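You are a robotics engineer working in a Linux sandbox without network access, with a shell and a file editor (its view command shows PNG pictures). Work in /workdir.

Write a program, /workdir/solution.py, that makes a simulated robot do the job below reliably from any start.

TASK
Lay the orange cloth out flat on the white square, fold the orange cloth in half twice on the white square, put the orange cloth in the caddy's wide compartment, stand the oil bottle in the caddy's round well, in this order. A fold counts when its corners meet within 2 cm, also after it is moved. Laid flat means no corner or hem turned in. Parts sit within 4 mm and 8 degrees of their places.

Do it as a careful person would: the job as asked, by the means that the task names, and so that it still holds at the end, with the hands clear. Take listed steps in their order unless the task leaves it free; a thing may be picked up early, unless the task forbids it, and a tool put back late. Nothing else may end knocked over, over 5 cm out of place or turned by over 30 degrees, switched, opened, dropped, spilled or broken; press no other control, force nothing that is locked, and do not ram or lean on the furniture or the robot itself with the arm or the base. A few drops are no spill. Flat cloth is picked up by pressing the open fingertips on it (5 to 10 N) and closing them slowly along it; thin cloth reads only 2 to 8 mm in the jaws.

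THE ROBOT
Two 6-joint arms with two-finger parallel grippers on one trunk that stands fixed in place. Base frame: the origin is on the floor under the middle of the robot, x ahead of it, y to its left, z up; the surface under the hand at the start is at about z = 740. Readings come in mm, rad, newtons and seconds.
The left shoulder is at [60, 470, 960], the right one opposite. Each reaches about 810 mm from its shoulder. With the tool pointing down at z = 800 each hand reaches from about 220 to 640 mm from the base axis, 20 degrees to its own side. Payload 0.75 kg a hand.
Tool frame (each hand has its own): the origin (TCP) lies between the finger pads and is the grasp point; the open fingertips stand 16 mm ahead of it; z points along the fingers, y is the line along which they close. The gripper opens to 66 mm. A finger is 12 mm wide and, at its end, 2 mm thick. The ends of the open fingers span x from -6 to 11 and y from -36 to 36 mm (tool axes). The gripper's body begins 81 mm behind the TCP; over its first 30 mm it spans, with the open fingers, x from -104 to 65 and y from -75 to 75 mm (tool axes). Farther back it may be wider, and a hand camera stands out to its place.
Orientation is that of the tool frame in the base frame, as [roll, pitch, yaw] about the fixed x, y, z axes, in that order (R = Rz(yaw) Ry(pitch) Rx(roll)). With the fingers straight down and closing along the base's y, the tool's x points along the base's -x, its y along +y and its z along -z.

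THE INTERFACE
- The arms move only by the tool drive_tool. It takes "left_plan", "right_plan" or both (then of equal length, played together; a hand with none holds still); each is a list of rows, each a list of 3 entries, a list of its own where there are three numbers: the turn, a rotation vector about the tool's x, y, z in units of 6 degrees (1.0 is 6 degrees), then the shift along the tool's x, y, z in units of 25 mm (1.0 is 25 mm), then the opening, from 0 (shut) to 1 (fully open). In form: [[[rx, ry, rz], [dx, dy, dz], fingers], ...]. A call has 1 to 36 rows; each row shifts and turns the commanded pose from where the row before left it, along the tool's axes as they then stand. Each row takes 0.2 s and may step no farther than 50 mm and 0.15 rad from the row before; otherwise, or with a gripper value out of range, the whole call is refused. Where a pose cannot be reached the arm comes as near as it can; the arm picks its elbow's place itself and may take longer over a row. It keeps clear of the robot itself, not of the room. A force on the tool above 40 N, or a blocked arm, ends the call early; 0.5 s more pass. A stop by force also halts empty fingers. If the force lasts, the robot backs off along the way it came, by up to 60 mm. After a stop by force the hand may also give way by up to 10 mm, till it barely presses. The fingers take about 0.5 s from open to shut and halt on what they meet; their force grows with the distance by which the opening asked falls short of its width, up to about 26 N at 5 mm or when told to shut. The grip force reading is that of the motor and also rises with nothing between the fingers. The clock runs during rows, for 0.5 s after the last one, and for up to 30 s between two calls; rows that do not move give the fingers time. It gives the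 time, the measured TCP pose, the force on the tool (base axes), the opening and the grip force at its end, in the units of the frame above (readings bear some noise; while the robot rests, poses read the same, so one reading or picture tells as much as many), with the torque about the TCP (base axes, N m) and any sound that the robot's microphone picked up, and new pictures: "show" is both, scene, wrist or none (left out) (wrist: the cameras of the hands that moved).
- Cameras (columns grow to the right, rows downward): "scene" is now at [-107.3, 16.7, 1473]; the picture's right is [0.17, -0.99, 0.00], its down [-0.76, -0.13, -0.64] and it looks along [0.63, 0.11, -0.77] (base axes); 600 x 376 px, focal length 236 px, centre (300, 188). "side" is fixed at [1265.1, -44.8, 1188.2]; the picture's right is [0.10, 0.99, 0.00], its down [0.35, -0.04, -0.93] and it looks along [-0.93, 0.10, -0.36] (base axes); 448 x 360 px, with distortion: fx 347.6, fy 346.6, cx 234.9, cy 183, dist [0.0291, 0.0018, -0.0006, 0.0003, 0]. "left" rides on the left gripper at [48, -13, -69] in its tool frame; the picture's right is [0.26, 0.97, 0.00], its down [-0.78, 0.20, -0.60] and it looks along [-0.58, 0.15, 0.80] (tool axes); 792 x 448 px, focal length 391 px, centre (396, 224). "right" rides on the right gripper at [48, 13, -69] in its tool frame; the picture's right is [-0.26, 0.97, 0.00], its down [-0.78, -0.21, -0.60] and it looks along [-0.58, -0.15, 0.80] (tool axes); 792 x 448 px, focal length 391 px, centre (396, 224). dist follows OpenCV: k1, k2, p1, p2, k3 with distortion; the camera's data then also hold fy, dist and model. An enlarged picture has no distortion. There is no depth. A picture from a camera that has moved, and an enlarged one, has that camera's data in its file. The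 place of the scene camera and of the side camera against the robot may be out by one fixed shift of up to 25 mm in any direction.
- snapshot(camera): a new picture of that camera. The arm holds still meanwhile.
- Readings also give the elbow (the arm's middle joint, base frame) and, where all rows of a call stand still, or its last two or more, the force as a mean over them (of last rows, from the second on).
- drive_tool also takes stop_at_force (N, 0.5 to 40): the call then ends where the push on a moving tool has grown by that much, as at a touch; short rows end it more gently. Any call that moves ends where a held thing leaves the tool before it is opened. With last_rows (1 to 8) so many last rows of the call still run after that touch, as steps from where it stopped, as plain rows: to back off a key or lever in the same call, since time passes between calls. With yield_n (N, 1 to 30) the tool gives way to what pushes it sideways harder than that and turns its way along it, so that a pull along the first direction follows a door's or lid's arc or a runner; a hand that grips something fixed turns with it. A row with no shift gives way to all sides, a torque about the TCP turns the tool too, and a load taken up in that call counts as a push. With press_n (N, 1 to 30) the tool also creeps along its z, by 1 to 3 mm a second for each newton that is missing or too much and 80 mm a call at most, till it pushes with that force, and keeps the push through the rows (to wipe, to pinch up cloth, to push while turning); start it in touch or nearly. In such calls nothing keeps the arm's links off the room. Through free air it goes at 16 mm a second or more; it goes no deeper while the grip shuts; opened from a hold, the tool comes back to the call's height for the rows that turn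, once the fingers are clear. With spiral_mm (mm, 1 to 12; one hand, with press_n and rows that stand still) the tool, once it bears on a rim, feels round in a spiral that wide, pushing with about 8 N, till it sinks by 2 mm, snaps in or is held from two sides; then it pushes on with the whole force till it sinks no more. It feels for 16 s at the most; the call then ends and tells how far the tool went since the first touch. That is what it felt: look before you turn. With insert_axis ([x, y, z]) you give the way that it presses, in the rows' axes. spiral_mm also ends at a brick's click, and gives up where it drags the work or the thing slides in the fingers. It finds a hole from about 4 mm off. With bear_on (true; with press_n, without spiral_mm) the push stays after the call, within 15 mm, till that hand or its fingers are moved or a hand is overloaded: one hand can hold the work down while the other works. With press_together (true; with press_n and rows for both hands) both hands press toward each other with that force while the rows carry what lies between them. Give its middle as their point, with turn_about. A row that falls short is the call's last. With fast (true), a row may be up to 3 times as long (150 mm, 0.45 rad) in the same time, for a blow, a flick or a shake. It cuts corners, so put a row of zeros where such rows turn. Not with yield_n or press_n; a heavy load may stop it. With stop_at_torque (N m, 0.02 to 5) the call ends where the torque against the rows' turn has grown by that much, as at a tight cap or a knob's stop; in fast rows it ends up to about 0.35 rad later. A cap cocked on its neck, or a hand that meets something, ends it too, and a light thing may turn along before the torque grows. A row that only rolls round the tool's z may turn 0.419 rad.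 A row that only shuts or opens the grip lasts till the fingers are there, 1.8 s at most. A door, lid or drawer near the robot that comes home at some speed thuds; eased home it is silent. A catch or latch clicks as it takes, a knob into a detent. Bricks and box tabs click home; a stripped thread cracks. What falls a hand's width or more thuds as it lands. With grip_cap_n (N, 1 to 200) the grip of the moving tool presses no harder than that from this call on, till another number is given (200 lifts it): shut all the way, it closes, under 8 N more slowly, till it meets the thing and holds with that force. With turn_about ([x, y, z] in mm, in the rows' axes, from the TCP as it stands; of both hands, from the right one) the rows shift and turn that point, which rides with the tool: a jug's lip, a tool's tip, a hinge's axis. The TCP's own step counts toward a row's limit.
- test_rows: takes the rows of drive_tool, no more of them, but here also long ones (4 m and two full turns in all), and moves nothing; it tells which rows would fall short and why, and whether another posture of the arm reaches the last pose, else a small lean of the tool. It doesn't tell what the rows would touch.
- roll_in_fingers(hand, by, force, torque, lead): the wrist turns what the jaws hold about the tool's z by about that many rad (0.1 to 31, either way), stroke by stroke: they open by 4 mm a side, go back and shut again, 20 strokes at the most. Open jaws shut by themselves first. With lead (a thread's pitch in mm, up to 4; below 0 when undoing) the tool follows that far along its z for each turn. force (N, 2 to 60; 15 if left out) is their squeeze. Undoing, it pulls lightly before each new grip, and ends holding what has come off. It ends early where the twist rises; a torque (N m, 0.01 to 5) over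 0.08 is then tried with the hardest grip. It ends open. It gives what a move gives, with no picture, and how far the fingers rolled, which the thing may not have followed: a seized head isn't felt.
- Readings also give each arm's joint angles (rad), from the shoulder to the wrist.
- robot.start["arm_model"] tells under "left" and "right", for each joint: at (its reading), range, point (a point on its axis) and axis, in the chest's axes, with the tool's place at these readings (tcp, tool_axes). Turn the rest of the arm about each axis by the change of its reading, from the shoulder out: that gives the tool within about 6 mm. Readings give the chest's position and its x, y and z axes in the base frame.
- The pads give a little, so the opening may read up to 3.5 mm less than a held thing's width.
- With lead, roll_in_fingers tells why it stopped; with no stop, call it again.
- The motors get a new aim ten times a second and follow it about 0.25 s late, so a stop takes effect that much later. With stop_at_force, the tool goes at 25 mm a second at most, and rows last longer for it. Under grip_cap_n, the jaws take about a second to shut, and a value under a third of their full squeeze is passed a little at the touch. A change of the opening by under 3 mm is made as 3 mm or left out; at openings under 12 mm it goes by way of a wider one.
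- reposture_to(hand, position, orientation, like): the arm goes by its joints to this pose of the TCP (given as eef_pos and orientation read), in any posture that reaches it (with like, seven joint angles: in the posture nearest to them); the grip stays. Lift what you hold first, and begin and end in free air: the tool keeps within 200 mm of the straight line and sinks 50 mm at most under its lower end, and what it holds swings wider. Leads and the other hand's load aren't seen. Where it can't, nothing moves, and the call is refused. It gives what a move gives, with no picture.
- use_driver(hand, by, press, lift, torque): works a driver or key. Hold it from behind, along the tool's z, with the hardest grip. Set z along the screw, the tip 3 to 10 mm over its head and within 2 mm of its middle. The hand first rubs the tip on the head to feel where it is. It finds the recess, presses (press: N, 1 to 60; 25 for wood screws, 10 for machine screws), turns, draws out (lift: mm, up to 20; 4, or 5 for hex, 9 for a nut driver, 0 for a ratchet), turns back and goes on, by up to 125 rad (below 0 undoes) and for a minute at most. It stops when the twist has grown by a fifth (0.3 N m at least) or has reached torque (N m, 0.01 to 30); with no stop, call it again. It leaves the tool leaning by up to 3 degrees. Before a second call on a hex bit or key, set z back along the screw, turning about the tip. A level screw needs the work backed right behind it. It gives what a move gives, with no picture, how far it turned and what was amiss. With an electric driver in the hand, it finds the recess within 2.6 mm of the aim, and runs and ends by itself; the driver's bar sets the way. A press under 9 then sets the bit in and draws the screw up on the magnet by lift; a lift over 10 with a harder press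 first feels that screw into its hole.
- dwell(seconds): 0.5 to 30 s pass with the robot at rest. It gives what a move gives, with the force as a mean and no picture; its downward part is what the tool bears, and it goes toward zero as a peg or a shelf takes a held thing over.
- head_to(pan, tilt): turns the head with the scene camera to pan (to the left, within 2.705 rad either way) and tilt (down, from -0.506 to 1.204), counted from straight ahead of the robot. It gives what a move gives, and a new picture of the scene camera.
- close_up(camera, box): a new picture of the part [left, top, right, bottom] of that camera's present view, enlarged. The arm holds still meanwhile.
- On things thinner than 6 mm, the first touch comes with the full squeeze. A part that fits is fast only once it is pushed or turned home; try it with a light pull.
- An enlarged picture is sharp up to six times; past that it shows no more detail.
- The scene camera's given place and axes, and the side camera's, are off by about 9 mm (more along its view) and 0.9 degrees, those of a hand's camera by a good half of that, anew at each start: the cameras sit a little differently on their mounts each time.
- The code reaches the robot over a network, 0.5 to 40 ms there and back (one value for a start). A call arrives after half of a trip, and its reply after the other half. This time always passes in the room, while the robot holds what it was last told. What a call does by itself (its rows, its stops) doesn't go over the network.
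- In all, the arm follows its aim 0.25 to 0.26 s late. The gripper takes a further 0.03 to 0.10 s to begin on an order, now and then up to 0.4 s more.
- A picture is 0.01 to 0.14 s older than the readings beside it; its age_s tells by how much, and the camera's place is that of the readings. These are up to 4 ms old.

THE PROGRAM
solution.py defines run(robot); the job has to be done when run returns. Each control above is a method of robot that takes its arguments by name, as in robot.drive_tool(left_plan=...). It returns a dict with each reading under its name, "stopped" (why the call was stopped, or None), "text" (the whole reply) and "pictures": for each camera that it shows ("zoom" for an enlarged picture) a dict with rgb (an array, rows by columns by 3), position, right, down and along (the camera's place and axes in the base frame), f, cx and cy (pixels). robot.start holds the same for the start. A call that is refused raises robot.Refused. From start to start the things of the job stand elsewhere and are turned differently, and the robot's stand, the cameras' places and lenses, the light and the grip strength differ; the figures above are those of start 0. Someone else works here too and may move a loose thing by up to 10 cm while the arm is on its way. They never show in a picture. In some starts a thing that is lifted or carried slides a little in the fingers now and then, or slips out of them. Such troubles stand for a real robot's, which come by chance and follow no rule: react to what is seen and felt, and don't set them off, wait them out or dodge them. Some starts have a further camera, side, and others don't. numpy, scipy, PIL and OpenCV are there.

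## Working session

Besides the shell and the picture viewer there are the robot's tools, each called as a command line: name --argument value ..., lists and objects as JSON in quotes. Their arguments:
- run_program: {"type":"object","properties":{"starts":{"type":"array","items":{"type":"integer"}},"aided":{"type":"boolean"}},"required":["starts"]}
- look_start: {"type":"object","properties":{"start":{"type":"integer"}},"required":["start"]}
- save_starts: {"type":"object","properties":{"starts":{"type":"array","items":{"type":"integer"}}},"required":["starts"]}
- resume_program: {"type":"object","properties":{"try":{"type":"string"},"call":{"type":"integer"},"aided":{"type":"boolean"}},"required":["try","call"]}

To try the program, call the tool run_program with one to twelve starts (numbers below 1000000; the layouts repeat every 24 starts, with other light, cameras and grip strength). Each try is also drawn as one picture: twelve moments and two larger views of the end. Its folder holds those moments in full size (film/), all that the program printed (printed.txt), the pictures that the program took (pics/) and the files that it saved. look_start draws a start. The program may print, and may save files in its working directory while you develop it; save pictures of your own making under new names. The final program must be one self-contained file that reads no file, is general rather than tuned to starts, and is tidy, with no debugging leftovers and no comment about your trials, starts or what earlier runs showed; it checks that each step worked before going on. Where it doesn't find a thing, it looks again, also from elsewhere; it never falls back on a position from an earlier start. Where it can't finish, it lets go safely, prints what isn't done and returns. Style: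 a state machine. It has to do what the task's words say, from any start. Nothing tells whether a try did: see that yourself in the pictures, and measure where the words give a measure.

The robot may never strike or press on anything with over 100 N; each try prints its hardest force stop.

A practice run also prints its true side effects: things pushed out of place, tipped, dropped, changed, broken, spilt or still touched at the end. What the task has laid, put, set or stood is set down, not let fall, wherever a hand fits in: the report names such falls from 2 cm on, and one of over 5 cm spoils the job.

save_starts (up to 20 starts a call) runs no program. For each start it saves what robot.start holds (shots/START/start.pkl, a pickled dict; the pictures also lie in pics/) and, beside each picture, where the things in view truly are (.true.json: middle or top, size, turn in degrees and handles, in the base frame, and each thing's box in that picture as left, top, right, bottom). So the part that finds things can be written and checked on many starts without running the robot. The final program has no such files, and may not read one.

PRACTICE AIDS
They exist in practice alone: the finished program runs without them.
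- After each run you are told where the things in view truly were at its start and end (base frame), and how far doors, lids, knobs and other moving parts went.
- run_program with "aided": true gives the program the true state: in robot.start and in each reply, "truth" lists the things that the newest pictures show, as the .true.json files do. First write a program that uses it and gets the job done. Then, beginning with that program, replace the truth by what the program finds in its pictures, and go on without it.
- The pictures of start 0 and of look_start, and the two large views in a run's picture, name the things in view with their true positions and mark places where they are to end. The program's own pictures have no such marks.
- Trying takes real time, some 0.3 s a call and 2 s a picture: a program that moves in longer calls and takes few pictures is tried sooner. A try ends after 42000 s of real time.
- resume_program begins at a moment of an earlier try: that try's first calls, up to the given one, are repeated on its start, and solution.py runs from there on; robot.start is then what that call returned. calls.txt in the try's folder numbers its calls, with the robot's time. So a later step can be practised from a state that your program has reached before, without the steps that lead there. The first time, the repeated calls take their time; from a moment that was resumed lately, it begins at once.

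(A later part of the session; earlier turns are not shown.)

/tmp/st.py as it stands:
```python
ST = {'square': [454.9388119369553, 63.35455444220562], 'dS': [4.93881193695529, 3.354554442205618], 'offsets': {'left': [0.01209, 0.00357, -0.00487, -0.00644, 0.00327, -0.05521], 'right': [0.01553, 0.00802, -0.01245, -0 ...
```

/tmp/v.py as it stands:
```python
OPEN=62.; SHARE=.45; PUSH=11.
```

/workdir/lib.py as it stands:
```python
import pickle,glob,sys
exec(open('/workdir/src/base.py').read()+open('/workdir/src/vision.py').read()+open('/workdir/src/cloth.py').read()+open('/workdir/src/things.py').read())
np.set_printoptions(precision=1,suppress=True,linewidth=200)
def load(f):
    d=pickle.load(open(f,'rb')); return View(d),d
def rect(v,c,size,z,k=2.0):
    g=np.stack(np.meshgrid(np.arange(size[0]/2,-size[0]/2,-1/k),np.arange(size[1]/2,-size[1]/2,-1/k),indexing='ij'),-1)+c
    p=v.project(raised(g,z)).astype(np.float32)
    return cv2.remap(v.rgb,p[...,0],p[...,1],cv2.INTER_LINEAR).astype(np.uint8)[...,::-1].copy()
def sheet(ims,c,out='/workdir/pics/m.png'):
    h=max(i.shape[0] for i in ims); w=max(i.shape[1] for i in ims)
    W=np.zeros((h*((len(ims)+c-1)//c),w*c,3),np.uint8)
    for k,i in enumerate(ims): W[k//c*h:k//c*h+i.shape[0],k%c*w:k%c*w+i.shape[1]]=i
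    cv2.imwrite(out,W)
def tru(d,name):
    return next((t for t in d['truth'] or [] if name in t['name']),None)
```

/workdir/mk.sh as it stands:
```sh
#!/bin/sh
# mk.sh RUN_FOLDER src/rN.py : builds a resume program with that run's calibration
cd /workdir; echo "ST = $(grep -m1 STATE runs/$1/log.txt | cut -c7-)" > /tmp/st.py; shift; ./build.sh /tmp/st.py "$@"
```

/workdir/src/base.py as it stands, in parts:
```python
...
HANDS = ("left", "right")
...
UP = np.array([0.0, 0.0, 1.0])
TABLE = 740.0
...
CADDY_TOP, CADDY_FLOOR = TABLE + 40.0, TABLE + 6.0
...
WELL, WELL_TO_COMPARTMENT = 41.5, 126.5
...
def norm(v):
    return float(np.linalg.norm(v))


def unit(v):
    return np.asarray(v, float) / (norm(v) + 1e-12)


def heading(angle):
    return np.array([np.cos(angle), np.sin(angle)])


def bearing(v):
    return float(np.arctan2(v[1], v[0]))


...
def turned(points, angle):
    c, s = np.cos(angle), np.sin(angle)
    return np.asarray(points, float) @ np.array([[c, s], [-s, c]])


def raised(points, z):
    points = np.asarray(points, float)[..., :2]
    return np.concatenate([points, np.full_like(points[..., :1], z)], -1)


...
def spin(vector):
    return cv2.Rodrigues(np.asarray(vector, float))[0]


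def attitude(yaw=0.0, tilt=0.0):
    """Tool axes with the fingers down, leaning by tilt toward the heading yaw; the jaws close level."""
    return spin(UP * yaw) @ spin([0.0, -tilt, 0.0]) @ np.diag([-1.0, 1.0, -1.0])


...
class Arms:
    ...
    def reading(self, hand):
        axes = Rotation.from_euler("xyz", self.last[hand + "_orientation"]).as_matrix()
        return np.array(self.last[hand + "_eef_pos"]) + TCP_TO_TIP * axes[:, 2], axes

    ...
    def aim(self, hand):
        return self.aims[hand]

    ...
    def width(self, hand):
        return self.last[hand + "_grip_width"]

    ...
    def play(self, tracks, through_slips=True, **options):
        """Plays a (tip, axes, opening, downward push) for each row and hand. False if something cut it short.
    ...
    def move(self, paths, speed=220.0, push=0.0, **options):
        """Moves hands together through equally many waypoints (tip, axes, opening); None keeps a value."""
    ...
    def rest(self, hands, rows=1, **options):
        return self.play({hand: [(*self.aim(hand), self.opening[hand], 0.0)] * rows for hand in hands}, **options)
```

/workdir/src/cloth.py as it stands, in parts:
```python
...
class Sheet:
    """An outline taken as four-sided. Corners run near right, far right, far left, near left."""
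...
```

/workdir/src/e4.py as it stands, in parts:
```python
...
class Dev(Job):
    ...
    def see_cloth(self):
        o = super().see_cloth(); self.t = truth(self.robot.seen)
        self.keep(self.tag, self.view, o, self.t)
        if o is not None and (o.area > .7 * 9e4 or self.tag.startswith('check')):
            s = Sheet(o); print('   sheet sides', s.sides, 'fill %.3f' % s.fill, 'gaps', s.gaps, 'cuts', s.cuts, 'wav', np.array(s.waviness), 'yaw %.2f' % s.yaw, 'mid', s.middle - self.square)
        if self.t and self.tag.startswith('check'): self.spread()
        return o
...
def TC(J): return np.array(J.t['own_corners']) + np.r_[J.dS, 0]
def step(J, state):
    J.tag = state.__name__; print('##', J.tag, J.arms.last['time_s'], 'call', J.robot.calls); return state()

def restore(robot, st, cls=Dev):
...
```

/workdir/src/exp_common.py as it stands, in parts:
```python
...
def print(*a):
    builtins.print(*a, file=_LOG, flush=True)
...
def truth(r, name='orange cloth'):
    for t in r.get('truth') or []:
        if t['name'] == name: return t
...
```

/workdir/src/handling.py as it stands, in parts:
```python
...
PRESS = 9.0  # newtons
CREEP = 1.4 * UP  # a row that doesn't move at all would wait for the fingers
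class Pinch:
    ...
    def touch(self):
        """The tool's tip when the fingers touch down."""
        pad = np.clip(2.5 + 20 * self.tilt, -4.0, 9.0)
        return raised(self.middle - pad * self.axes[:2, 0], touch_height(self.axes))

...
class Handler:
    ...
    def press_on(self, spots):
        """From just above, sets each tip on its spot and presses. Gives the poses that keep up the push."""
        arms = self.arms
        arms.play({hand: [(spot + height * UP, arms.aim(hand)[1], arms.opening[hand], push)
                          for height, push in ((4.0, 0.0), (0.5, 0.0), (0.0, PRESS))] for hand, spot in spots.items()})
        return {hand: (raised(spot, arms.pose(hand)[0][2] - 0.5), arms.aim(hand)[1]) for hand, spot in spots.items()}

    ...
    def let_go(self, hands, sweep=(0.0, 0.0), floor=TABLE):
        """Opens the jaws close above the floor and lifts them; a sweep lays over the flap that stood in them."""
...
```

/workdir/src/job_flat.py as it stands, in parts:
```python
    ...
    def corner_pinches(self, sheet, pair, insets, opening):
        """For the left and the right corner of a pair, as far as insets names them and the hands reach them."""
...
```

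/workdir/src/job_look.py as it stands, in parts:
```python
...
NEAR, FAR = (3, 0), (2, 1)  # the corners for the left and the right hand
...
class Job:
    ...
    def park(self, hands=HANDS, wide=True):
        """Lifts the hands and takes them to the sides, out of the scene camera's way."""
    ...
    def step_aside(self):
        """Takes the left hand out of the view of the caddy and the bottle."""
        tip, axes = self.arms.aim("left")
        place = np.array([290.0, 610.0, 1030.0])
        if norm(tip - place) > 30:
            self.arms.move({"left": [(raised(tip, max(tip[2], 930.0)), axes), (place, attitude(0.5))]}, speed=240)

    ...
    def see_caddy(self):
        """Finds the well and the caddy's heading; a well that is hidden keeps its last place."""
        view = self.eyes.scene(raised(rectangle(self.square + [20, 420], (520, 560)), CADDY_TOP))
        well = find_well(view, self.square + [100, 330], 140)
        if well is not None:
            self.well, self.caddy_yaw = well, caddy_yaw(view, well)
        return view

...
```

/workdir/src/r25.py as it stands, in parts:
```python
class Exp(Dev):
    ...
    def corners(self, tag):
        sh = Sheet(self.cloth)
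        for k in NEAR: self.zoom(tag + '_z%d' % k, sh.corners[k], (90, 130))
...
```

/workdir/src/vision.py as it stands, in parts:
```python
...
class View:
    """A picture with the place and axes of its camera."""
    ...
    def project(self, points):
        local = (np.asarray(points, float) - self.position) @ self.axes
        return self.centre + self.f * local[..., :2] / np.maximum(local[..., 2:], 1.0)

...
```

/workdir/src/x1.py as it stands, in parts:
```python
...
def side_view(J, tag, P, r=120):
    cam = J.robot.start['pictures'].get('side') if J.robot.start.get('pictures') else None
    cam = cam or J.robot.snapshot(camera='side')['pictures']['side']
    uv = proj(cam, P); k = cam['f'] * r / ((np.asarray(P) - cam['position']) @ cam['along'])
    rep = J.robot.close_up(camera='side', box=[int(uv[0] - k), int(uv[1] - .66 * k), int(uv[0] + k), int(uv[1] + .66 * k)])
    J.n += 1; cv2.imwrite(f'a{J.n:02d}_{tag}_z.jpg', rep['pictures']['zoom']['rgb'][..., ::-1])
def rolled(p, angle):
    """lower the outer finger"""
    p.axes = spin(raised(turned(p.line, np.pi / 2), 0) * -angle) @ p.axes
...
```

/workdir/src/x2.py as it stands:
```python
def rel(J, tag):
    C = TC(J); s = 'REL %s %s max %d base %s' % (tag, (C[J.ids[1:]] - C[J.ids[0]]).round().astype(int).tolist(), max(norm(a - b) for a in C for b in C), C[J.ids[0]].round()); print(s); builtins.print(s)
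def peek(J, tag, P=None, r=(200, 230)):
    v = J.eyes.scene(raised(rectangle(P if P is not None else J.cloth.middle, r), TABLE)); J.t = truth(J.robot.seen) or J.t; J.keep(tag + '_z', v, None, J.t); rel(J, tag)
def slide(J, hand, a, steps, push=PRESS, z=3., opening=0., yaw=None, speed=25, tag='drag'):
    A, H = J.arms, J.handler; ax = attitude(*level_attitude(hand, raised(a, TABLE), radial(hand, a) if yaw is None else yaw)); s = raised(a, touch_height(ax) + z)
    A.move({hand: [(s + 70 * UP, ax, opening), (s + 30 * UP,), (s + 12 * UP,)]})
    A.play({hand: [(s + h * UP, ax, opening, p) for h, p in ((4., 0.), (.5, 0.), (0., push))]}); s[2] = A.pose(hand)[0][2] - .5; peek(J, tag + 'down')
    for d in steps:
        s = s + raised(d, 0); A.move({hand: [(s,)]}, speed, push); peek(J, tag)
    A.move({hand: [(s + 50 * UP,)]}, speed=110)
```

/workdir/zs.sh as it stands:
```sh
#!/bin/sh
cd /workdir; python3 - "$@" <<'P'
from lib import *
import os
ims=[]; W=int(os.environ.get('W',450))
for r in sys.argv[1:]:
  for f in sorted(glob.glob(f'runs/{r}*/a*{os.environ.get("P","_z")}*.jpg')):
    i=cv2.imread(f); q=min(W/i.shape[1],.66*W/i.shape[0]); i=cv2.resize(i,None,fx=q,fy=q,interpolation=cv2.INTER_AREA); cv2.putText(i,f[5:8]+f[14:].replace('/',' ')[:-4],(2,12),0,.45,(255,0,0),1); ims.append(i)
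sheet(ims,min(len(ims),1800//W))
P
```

```bash
cd /workdir
cat > src/x3.py <<'E'
def corners_z(J, tag, ks=(3, 0), views=True):
    J.tag = tag; J.park(wide=False); J.see_cloth(); sh = Sheet(J.cloth); C = TC(J)
    near = [C[np.argmin(np.linalg.norm(C[:, :2] - c, axis=1))] for c in sh.corners]
    s = 'CORNERS %s (in, z) %s open %.2f gaps %s' % (tag, [(int(round((t[:2] - c) @ b)), int(t[2] - 741)) for t, c, b in zip(near, sh.corners, sh.inward)], J.t['lies_open'], sh.gaps); print(s); builtins.print(s)
    if views:
        for k in ks: side_view(J, tag + '%d' % k, raised(sh.corners[k] + 20 * sh.inward[k], 748), 60)
    return sh
def unbend(J, sh, insets, opening=24., lift=3., over=(120., 55.), back=(25., 40.), views=True):
    A, H = J.arms, J.handler
    ps = J.corner_pinches(sh, NEAR, {k: d - opening for k, d in insets.items()}, opening)
    def pose(p, pin, width, lift): return pin + raised(-p.line * width / 2, lift / 2), p.rolled(np.arctan2(lift, max(width, 13.))), width
    pins = {p.hand: p.touch() + raised(p.line * p.opening / 2, 0.0) for p in ps}
    starts = {p.hand: pose(p, pins[p.hand], opening, lift) for p in ps}
    A.move({h: [(t + 70 * UP, a, w), (t + 35 * UP,), (t + 12 * UP,)] for h, (t, a, w) in starts.items()})
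    pressed = H.press_on({h: s[0] for h, s in starts.items()})
    A.play({p.hand: [(*pose(p, pins[p.hand] + pressed[p.hand][0] - starts[p.hand][0] + CREEP * (k % 2), w, lift * min(1, w / 13)), PRESS * .5) for k, w in enumerate((opening - 5, 13., 0., 0.))] for p in ps})
    if views: A.rest([p.hand for p in ps], show='wrist'); [wrist_zoom(J, 'shut', p.hand) for p in ps]
    t = {p.hand: A.aim(p.hand)[0] for p in ps}
    at = lambda p, d, h: raised(t[p.hand][:2] + d * p.line, TABLE + h)
    A.move({p.hand: [(at(p, 12, 30),), (at(p, .45 * over[0], over[1]),), (at(p, *over),)] for p in ps}, speed=150)
    if views: side_view(J, 'over', raised(np.mean([t[h] for h in t], 0), 770), 200)
    A.move({p.hand: [(at(p, .45 * over[0], over[1]),), (at(p, *back),), (at(p, *back) + CREEP, None, 16.), (at(p, back[0] - 8, back[1]), None, 30.), (at(p, -15, back[1] + 30),)] for p in ps}, speed=150)
def wrist_zoom(J, tag, hand):
    v = View(J.arms.last['pictures'][hand]); u = v.project(J.arms.reading(hand)[0]).astype(int)
    im = v.rgb[max(0, u[1] - 170):u[1] + 90, max(0, u[0] - 190):u[0] + 190].astype(np.uint8)
    J.n += 1; cv2.imwrite(f'a{J.n:02d}_{tag}_{hand[0]}_z.jpg', im[..., ::-1])
E
cat > src/r31.py <<'E'
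def run(robot):
    J = restore(robot, ST); A, H = J.arms, J.handler; H.held = dict(left=None, right=None)
    A.rest(HANDS, show='wrist'); [wrist_zoom(J, 'held', h) for h in HANDS]
    step(J, J.lay_open)
    sh = corners_z(J, 'laid')
    J.flaps = [0, 3]; step(J, J.smooth_corners); sh = corners_z(J, 'smoothed'); builtins.print('smoothed call', J.robot.calls)
    unbend(J, sh, {0: 24., 3: 24.}); sh = corners_z(J, 'deep')
    unbend(J, sh, {0: 14., 3: 14.}); sh = corners_z(J, 'shallow')
E
./mk.sh 033_start27 src/x1.py src/x2.py src/x3.py src/r31.py; sed -n 40,46p runs/033_start27/calls.txt
```

```text
40 57.8 s close_up
41 61.0 s drive_tool
42 62.2 s drive_tool
43 64.1 s drive_tool
44 65.1 s drive_tool
45 68.5 s drive_tool
46 68.5 s close_up
```

resume_program --try "033_start27" --call 43 --aided true

```text
start 27: the program ran to its end; ended at 126 s after 57 calls; force stops 0; side effects: none; picture: runs/036_start27/film.png
truly, at the start (base frame, mm): orange cloth middle [542.0, -361.0, 761.0], its own corners [[589.0, -368.0, 741.0], [554.0, -260.0, 742.0], [608.0, -356.0, 768.0], [467.0, -448.0, 741.0]], 19% lying open; white square top [500.0, 10.0, 740.0], turned -90.0 degrees; caddy's wide compartment top [475.0, 340.0, 746.0], turned -90.0 degrees; brown oil bottle middle [486.0, 499.0, 797.0], turned -95.0 degrees
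truly, at the end (base frame, mm): orange cloth middle [423.0, 16.0, 741.0], its own corners [[584.0, -126.0, 741.0], [289.0, -146.0, 748.0], [263.0, 162.0, 741.0], [556.0, 183.0, 741.0]], 100% lying open; white square top [500.0, 10.0, 740.0], turned -90.0 degrees; caddy's wide compartment top [475.0, 340.0, 746.0], turned -90.0 degrees; brown oil bottle middle [486.0, 499.0, 797.0], turned -95.0 degrees; wooden care caddy middle [500.0, 340.0, 760.0], turned -90.0 degrees
CORNERS laid (in, z) [(18, 7), (0, 0), (0, 0), (5, 0)] open 0.97 gaps [11.6  1.7  2.8  4.4]
CORNERS smoothed (in, z) [(5, 12), (0, 0), (1, 0), (0, 0)] open 0.98 gaps [ 6.3  1.9  2.9 -0.1]
smoothed call 26
CORNERS deep (in, z) [(6, 7), (0, 0), (0, 0), (7, 0)] open 0.99 gaps [6.6 1.8 2.3 7.3]
CORNERS shallow (in, z) [(3, 7), (0, 0), (1, 0), (5, 0)] open 1.00 gaps [4.  1.9 3.1 4.9]
```

```bash
cd /workdir; W=360 ./zs.sh 036; grep "unbend\|STOP" runs/036_start27/log.txt | cut -c1-200
```

```text
  unbend<<module>          t=98.3 | l [285.7 143.  755.5] lag[0.4 0.3 0.6] F[ 1 -2  4] w23.8 | r [ 313.3 -140.6  756.7] lag[0.6 0.  2. ] F[2 2 4] w25.4
  press_on<unbend          t=99.5 | l [285.  143.3 742.5] lag[-0.3  0.6 -0.3] F[ 3 -2  9] w23.8 | r [ 313.4 -140.6  743.4] lag[0.7 0.1 0.6] F[ 2  2 11] w25.0
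  unbend<<module>          t=100.8 | l [291.5 135.6 740.7] lag[-3.1  0.5 -1.2] F[ 2 -4 10] w0.0 | r [ 319.8 -132.8  741.6] lag[-0.6 -1.4 -1.3] F[ 5  3 10] w1.6
  unbend<<module>          t=101.5 | l [291.4 135.6 740.7] lag[-3.2  0.5 -1.2] F[ 3 -4  7] w0.0 | r [ 320.  -132.6  741.6] lag[-0.4 -1.1 -1.3] F[3 2 7] w1.6
  unbend<<module>          t=103.5 | l [412.1  90.8 791.6] lag[24.3 31.3 -3.4] F[-11  29   2] w0.0 | r [429.7 -76.3 790.6] lag[ 32.3 -36.9  -4.4] F[-10 -31   0] w1.6
  unbend<<module>          t=105.9 | l [282.9 144.1 809.9] lag[-0.  -0.5 -0.1] F[ 6 -8 -5] w30.4 | r [ 310.6 -141.8  809.3] lag[-0.2  1.2 -0.7] F[ 6  9 -5] w30.0
  unbend<<module>          t=114.3 | l [266.6 154.4 755.4] lag[ 0.5 -0.   1.1] F[ 1 -1  4] w24.6 | r [ 303.  -152.7  754.9] lag[ 0.7 -0.2  0.6] F[2 2 4] w23.8
  press_on<unbend          t=115.5 | l [265.3 155.  742.2] lag[-0.8  0.6 -0.2] F[-1  2  9] w24.6 | r [ 302.9 -152.6  742.8] lag[ 0.7 -0.1  0.5] F[ 1  0 12] w23.4
  unbend<<module>          t=116.9 | l [271.9 147.6 739.9] lag[-3.4  0.8 -1.7] F[ 2 -4  8] w0.0 | r [ 309.2 -144.4  741.3] lag[-0.6 -1.2 -0.9] F[ 3  4 10] w0.4
  unbend<<module>          t=117.6 | l [271.9 147.7 740. ] lag[-3.4  0.9 -1.6] F[-2  1  5] w0.0 | r [ 309.5 -144.2  741.3] lag[-0.3 -1.1 -0.9] F[ 1  0 10] w0.4
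  unbend<<module>          t=119.6 | l [387.4  96.1 792.1] lag[19.2 25.5 -2.9] F[-11  28   1] w0.0 | r [410.8 -79.7 791.2] lag[ 25.3 -29.7  -3.8] F[ -9 -28   1] w0.4
  unbend<<module>          t=121.9 | l [264.5 154.9 810.8] lag[ 0.7 -1.4  0.8] F[ 6 -8 -4] w30.0 | r [ 301.5 -153.7  809. ] lag[ 1.2  1.1 -1. ] F[ 6  7 -6] w30.4
```

View /workdir/pics/m.png

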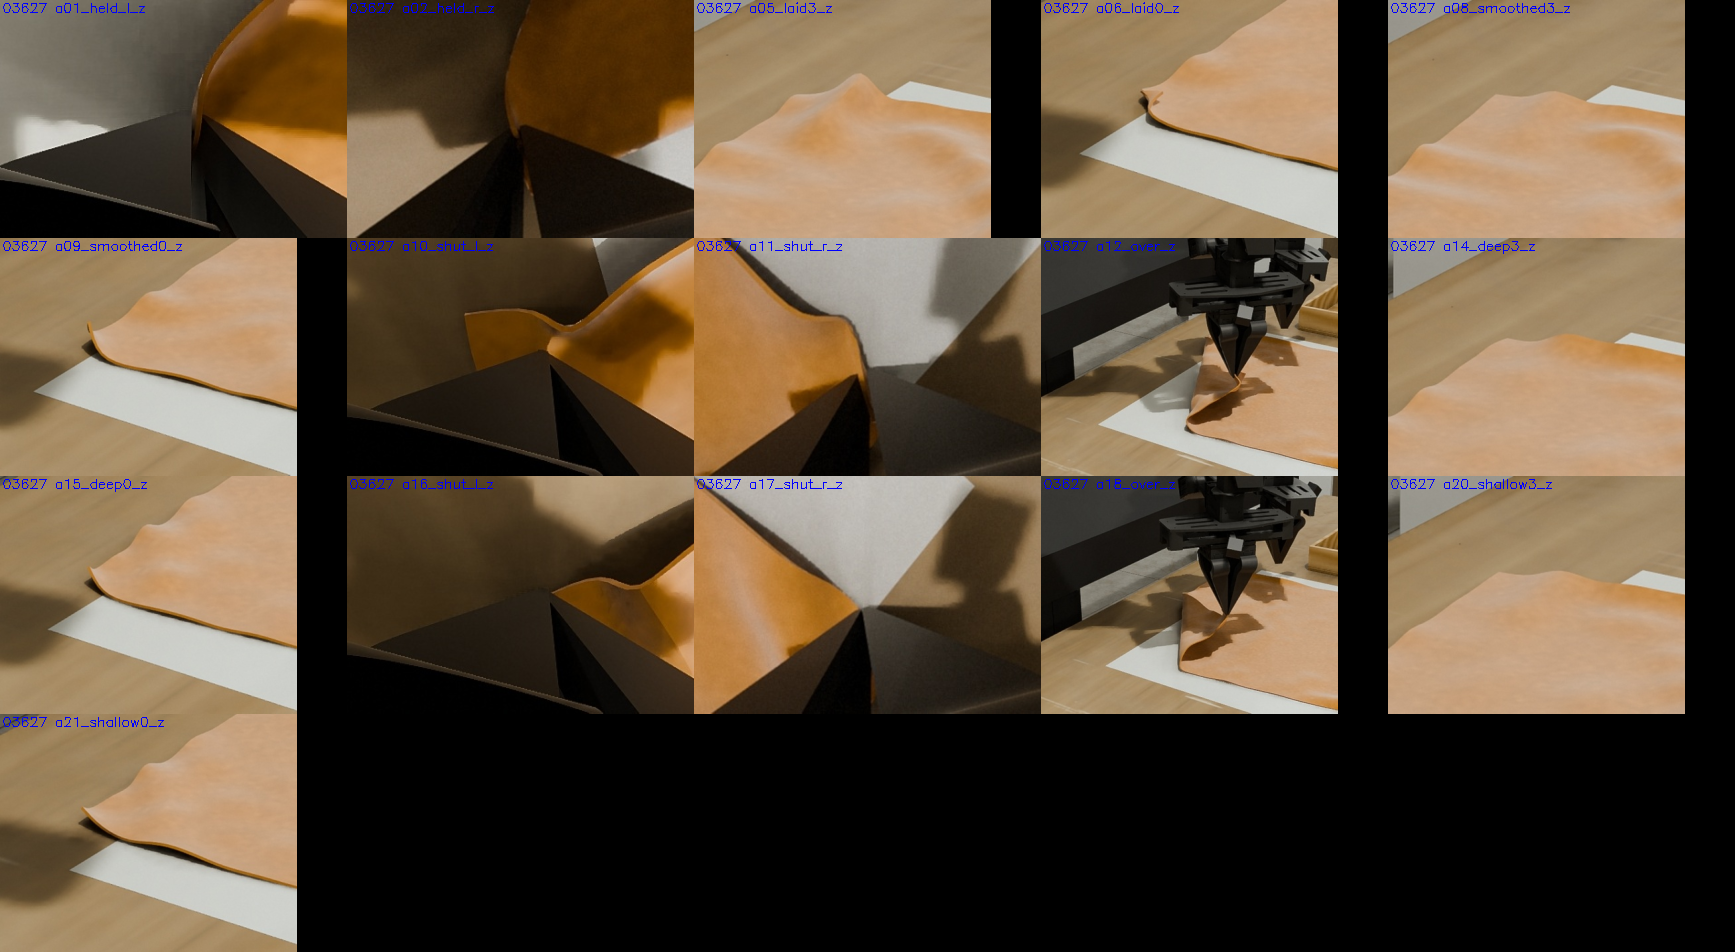

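```bash
cd /workdir
cat >> src/x3.py <<'E'
def scoop(J, place, inward, roll=.75, opening=34., depth=12., views=True):
    A, H = J.arms, J.handler
    b = raised(inward, 0); n = b * np.cos(roll) + UP * np.sin(roll); z = b * np.sin(roll) - UP * np.cos(roll)
    y = n if n[1] > 0 else -n; ax = np.column_stack([np.cross(y, z), y, z])
    def at(d, w, h=0.): return raised(place + d * inward, TABLE + .3 + 2 * np.sin(roll) + h) + n * w / 2, ax, w
    A.move({'left': [at(-30, opening, 70), at(-22, opening, 25), at(-18, opening, 10)]})
    s = at(-16, opening)[0]; p = H.press_on({'left': s})['left'][0]; dz = (p - s)[2]
    A.move({'left': [at(depth, opening, dz)]}, speed=45, push=4.)
    if views: A.rest(['left'], show='wrist'); wrist_zoom(J, 'under', 'left'); side_view(J, 'under', raised(place, 760), 110)
    A.play({'left': [(*at(depth + k * .8, w, dz + k * .7), 2.) for k, w in enumerate((opening - 7, opening - 14, 13., 0., 0.), 1)]})
    if views: A.rest(['left'], show='wrist'); wrist_zoom(J, 'shut', 'left'); side_view(J, 'shut', raised(place, 760), 110)
    H.held['left'] = None; return ax
def stow2(J, ax, path=((-175, 75, .75), (-40, 75, .6), (42, 48, .3), (72, 22, .15)), views=True):
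    A, H = J.arms, J.handler
    tip = A.aim('left')[0]; A.move({'left': [(raised(tip[:2] + [0, 22], TABLE + 35), ax)]}, speed=110); peek(J, 'lifted', tip[:2] - [0, 60], (220, 300))
    M, way = J.well - WELL_TO_COMPARTMENT * heading(J.caddy_yaw), heading(J.caddy_yaw + np.pi / 2)
    pts = [(raised(M + g * way, TABLE + h), spin(-r * raised(heading(J.caddy_yaw), 0)) @ attitude(J.caddy_yaw)) for g, h, r in path]
    A.move({'left': pts[:2]}, speed=110)
    if views: side_view(J, 'wall', raised(M - 90 * way, 780), 150); J.t = truth(J.robot.seen) or J.t; rel(J, 'wall')
    A.move({'left': pts[2:]}, speed=110)
    if views: side_view(J, 'in', raised(M, 780), 150); J.t = truth(J.robot.seen) or J.t; rel(J, 'in')
    H.let_go(['left'], sweep=4 * way, floor=CADDY_FLOOR); J.step_aside(); peek(J, 'stowed', M, (280, 300))
IDS = {27: [1, 0, 3, 2], 37: [0, 3, 2, 1], 25: [0, 1, 2, 3], 28: [2, 3, 0, 1], 32: [1, 0, 3, 2], 0: [3, 0, 1, 2]}
E
cat > src/r32.py <<'E'
def run(robot):
    J = restore(robot, ST); A, H = J.arms, J.handler; J.ids = IDS[START]
    J.step_aside(); J.tag = 'pre'; J.see_cloth(); rel(J, 'start'); J.see_caddy(); c = Sheet(J.cloth).corners
    inward = turned(unit(c[2] - c[3]), -np.pi / 2); side_view(J, 'start', raised(J.cloth.middle, 750), 120)
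    ax = scoop(J, c[2:].mean(0), inward, **SCOOP); builtins.print('width', A.width('left')); J.t = truth(J.robot.seen) or J.t; rel(J, 'shut')
    stow2(J, ax)
E
echo "START=27; SCOOP={}" > /tmp/v.py; ./mk.sh 033_start27 src/x1.py src/x2.py src/x3.py /tmp/v.py src/r32.py
```

```text
(no output)
```

resume_program --try "033_start27" --call 106 --aided true

```text
start 27: the program ran to its end; ended at 194 s after 30 calls; force stops 0; side effects: none; picture: runs/037_start27/film.png
truly, at the start (base frame, mm): orange cloth middle [542.0, -361.0, 761.0], its own corners [[589.0, -368.0, 741.0], [554.0, -260.0, 742.0], [608.0, -356.0, 768.0], [467.0, -448.0, 741.0]], 19% lying open; white square top [500.0, 10.0, 740.0], turned -90.0 degrees; caddy's wide compartment top [475.0, 340.0, 746.0], turned -90.0 degrees; brown oil bottle middle [486.0, 499.0, 797.0], turned -95.0 degrees
truly, at the end (base frame, mm): orange cloth middle [472.0, 357.0, 750.0], its own corners [[537.0, 275.0, 748.0], [534.0, 276.0, 747.0], [549.0, 292.0, 754.0], [538.0, 279.0, 755.0]], 27% lying open; white square top [500.0, 10.0, 740.0], turned -90.0 degrees; caddy's wide compartment top [475.0, 340.0, 746.0], turned -90.0 degrees; brown oil bottle middle [486.0, 499.0, 797.0], turned -95.0 degrees
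REL start [[3, -3, 1], [-1, -5, 7], [10, 7, 9]] max 16 base [ 468. -140.  741.]
width 8.6
REL shut [[4, -2, 1], [0, 2, 8], [12, 16, 8]] max 21 base [ 468. -139.  741.]
REL lifted [[3, -3, 1], [0, 1, 8], [12, 15, 7]] max 21 base [ 467. -107.  741.]
REL wall [[3, -3, 1], [1, -1, 4], [15, 13, 10]] max 22 base [536. 176. 741.]
REL in [[3, -2, 1], [4, 2, 8], [15, 16, 7]] max 23 base [537. 268. 747.]
REL stowed [[3, -1, 1], [4, 3, 8], [15, 16, 7]] max 23 base [537. 268. 747.]
```

```bash
cd /workdir; W=450 ./zs.sh 037; grep "scoop\|STOP\|stow2" runs/037_start27/log.txt | cut -c1-200
```

```text
  scoop<<module>           t=177.6 | l [405.8  25.3 763.3] lag[-0.   1.4  0. ] F[-7  7  5] w34.7
  press_on<scoop           t=178.7 | l [405.7  24.1 751.4] lag[-0.1  2.2 -1.9] F[ 3  2 10] w34.3
  scoop<<module>           t=180.0 | l [414.9   8.6 751.2] lag[10.1 14.7  0.3] F[-9 17 17] w34.7
  scoop<<module>           t=180.7 | l [414.7   5.5 751.3] lag[ 9.9 11.6  0.5] F[-8 12 10] w34.7
  scoop<<module>           t=182.3 | l [403.6   1.8 742.9] lag[-1.5 -0.5  0.1] F[ 1 -2  5] w8.6
  scoop<<module>           t=183.0 | l [403.6   1.8 742.8] lag[-1.5 -0.5  0. ] F[-2  0  4] w8.6
  stow2<<module>           t=184.0 | l [404.6  23.8 773.1] lag[-0.5 -0.5 -1.9] F[ 9 -9 -8] w3.1
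  stow2<<module>           t=187.6 | l [479.1 292.7 812.8] lag[-0.1  0.9 -2.2] F[11 -2 -6] w3.1
  stow2<<module>           t=189.3 | l [481.  402.5 763.1] lag[ 1.8 -1.3  1.1] F[ 2 -1  5] w3.1
```

View /workdir/pics/m.png

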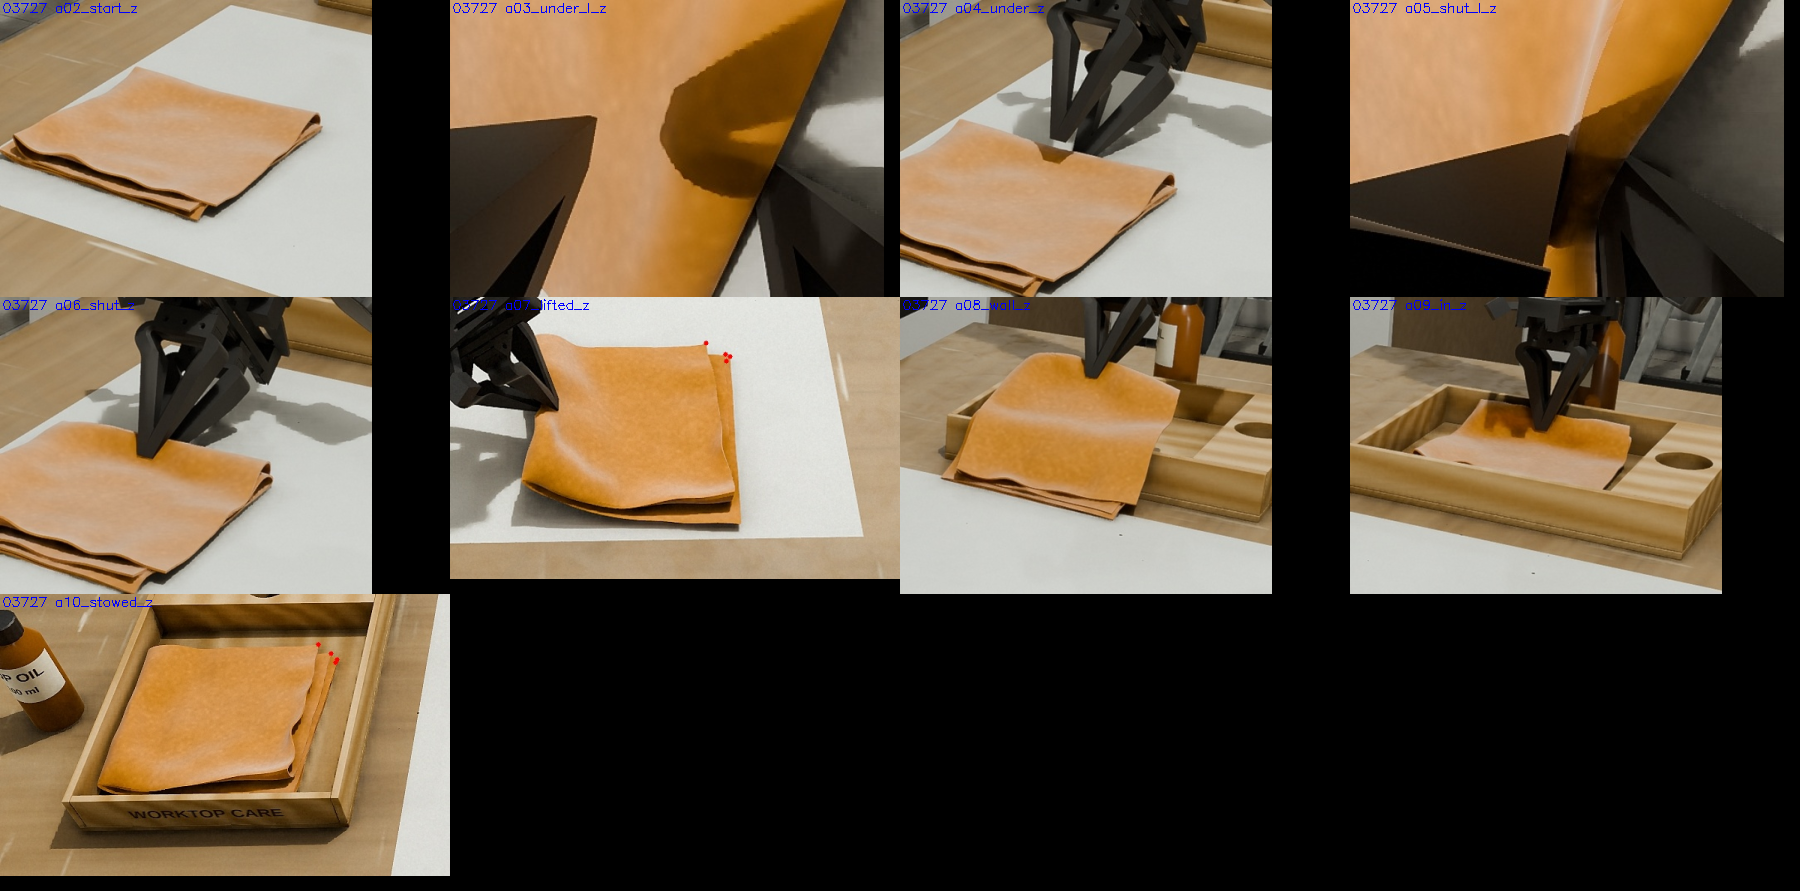

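```bash
cd /workdir
cat > src/r33.py <<'E'
def run(robot):
    J = restore(robot, ST); A, H = J.arms, J.handler; J.ids = IDS[START]
    J.step_aside(); J.tag = 'pre'; J.see_cloth(); rel(J, 'start'); c = Sheet(J.cloth).corners
    d = unit([-.68, -.73]); side_view(J, 'start', raised(J.cloth.middle, 750), 120)
    slide(J, 'right', c[1] + [-25, 50], [7 * d, 7 * d, 7 * d], push=5., z=4., yaw=bearing(d) + np.pi / 2 + np.pi)
    J.park(['right'], wide=False); peek(J, 'after'); side_view(J, 'after', raised(J.cloth.middle, 750), 120)
E
./mk.sh 033_start27 src/x1.py src/x2.py src/x3.py /tmp/v.py src/r33.py
```

```text
(no output)
```

resume_program --try "033_start27" --call 106 --aided true

```text
start 27: the program ran to its end; ended at 184 s after 22 calls; force stops 0; side effects: none; picture: runs/038_start27/film.png
truly, at the start (base frame, mm): orange cloth middle [542.0, -361.0, 761.0], its own corners [[589.0, -368.0, 741.0], [554.0, -260.0, 742.0], [608.0, -356.0, 768.0], [467.0, -448.0, 741.0]], 19% lying open; white square top [500.0, 10.0, 740.0], turned -90.0 degrees; caddy's wide compartment top [475.0, 340.0, 746.0], turned -90.0 degrees; brown oil bottle middle [486.0, 499.0, 797.0], turned -95.0 degrees
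truly, at the end (base frame, mm): orange cloth middle [393.0, -64.0, 744.0], its own corners [[451.0, -150.0, 742.0], [448.0, -146.0, 741.0], [459.0, -141.0, 749.0], [447.0, -151.0, 748.0]], 27% lying open; white square top [500.0, 10.0, 740.0], turned -90.0 degrees; caddy's wide compartment top [475.0, 340.0, 746.0], turned -90.0 degrees; brown oil bottle middle [486.0, 499.0, 797.0], turned -95.0 degrees
REL start [[3, -3, 1], [-1, -5, 7], [10, 7, 9]] max 16 base [ 468. -140.  741.]
REL dragdown [[3, -3, 1], [-1, -4, 7], [10, 7, 8]] max 15 base [ 468. -140.  741.]
REL drag [[3, -3, 1], [-1, -4, 6], [10, 7, 8]] max 15 base [ 466. -142.  741.]
REL drag [[3, -3, 1], [-1, -5, 6], [10, 7, 7]] max 16 base [ 460. -147.  741.]
REL drag [[3, -4, 1], [-1, -5, 6], [11, 6, 7]] max 16 base [ 454. -152.  741.]
REL after [[3, -4, 1], [-1, -5, 7], [11, 5, 8]] max 15 base [ 451. -154.  741.]
```

```bash
cd /workdir; W=450 ./zs.sh 038; grep "slide\|STOP" runs/038_start27/log.txt | cut -c1-200
```

```text
  slide<<module>           t=176.5 | r [454.2 -94.  755.2] lag[-1.1 -0.3 -1.3] F[-2 -2  3] w0.0
  slide<<module>           t=177.6 | r [454.3 -93.9 743.7] lag[-1.  -0.2 -0.8] F[-7 -6  8] w0.0
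  slide<<module>           t=178.5 | r [452.3 -95.7 743.1] lag[ 1.7  3.1 -0.1] F[10 11  6] w0.0
  slide<<module>           t=179.5 | r [ 447.3 -100.7  743.2] lag[1.6 3.2 0. ] F[12 10  7] w0.0
  slide<<module>           t=180.4 | r [ 442.8 -105.3  743.4] lag[1.8 3.8 0.2] F[10 10  8] w0.0
  slide<<module>           t=181.6 | r [ 439.4 -109.6  791.3] lag[-1.6 -0.6 -1.9] F[ 2  0 -6] w0.0
```

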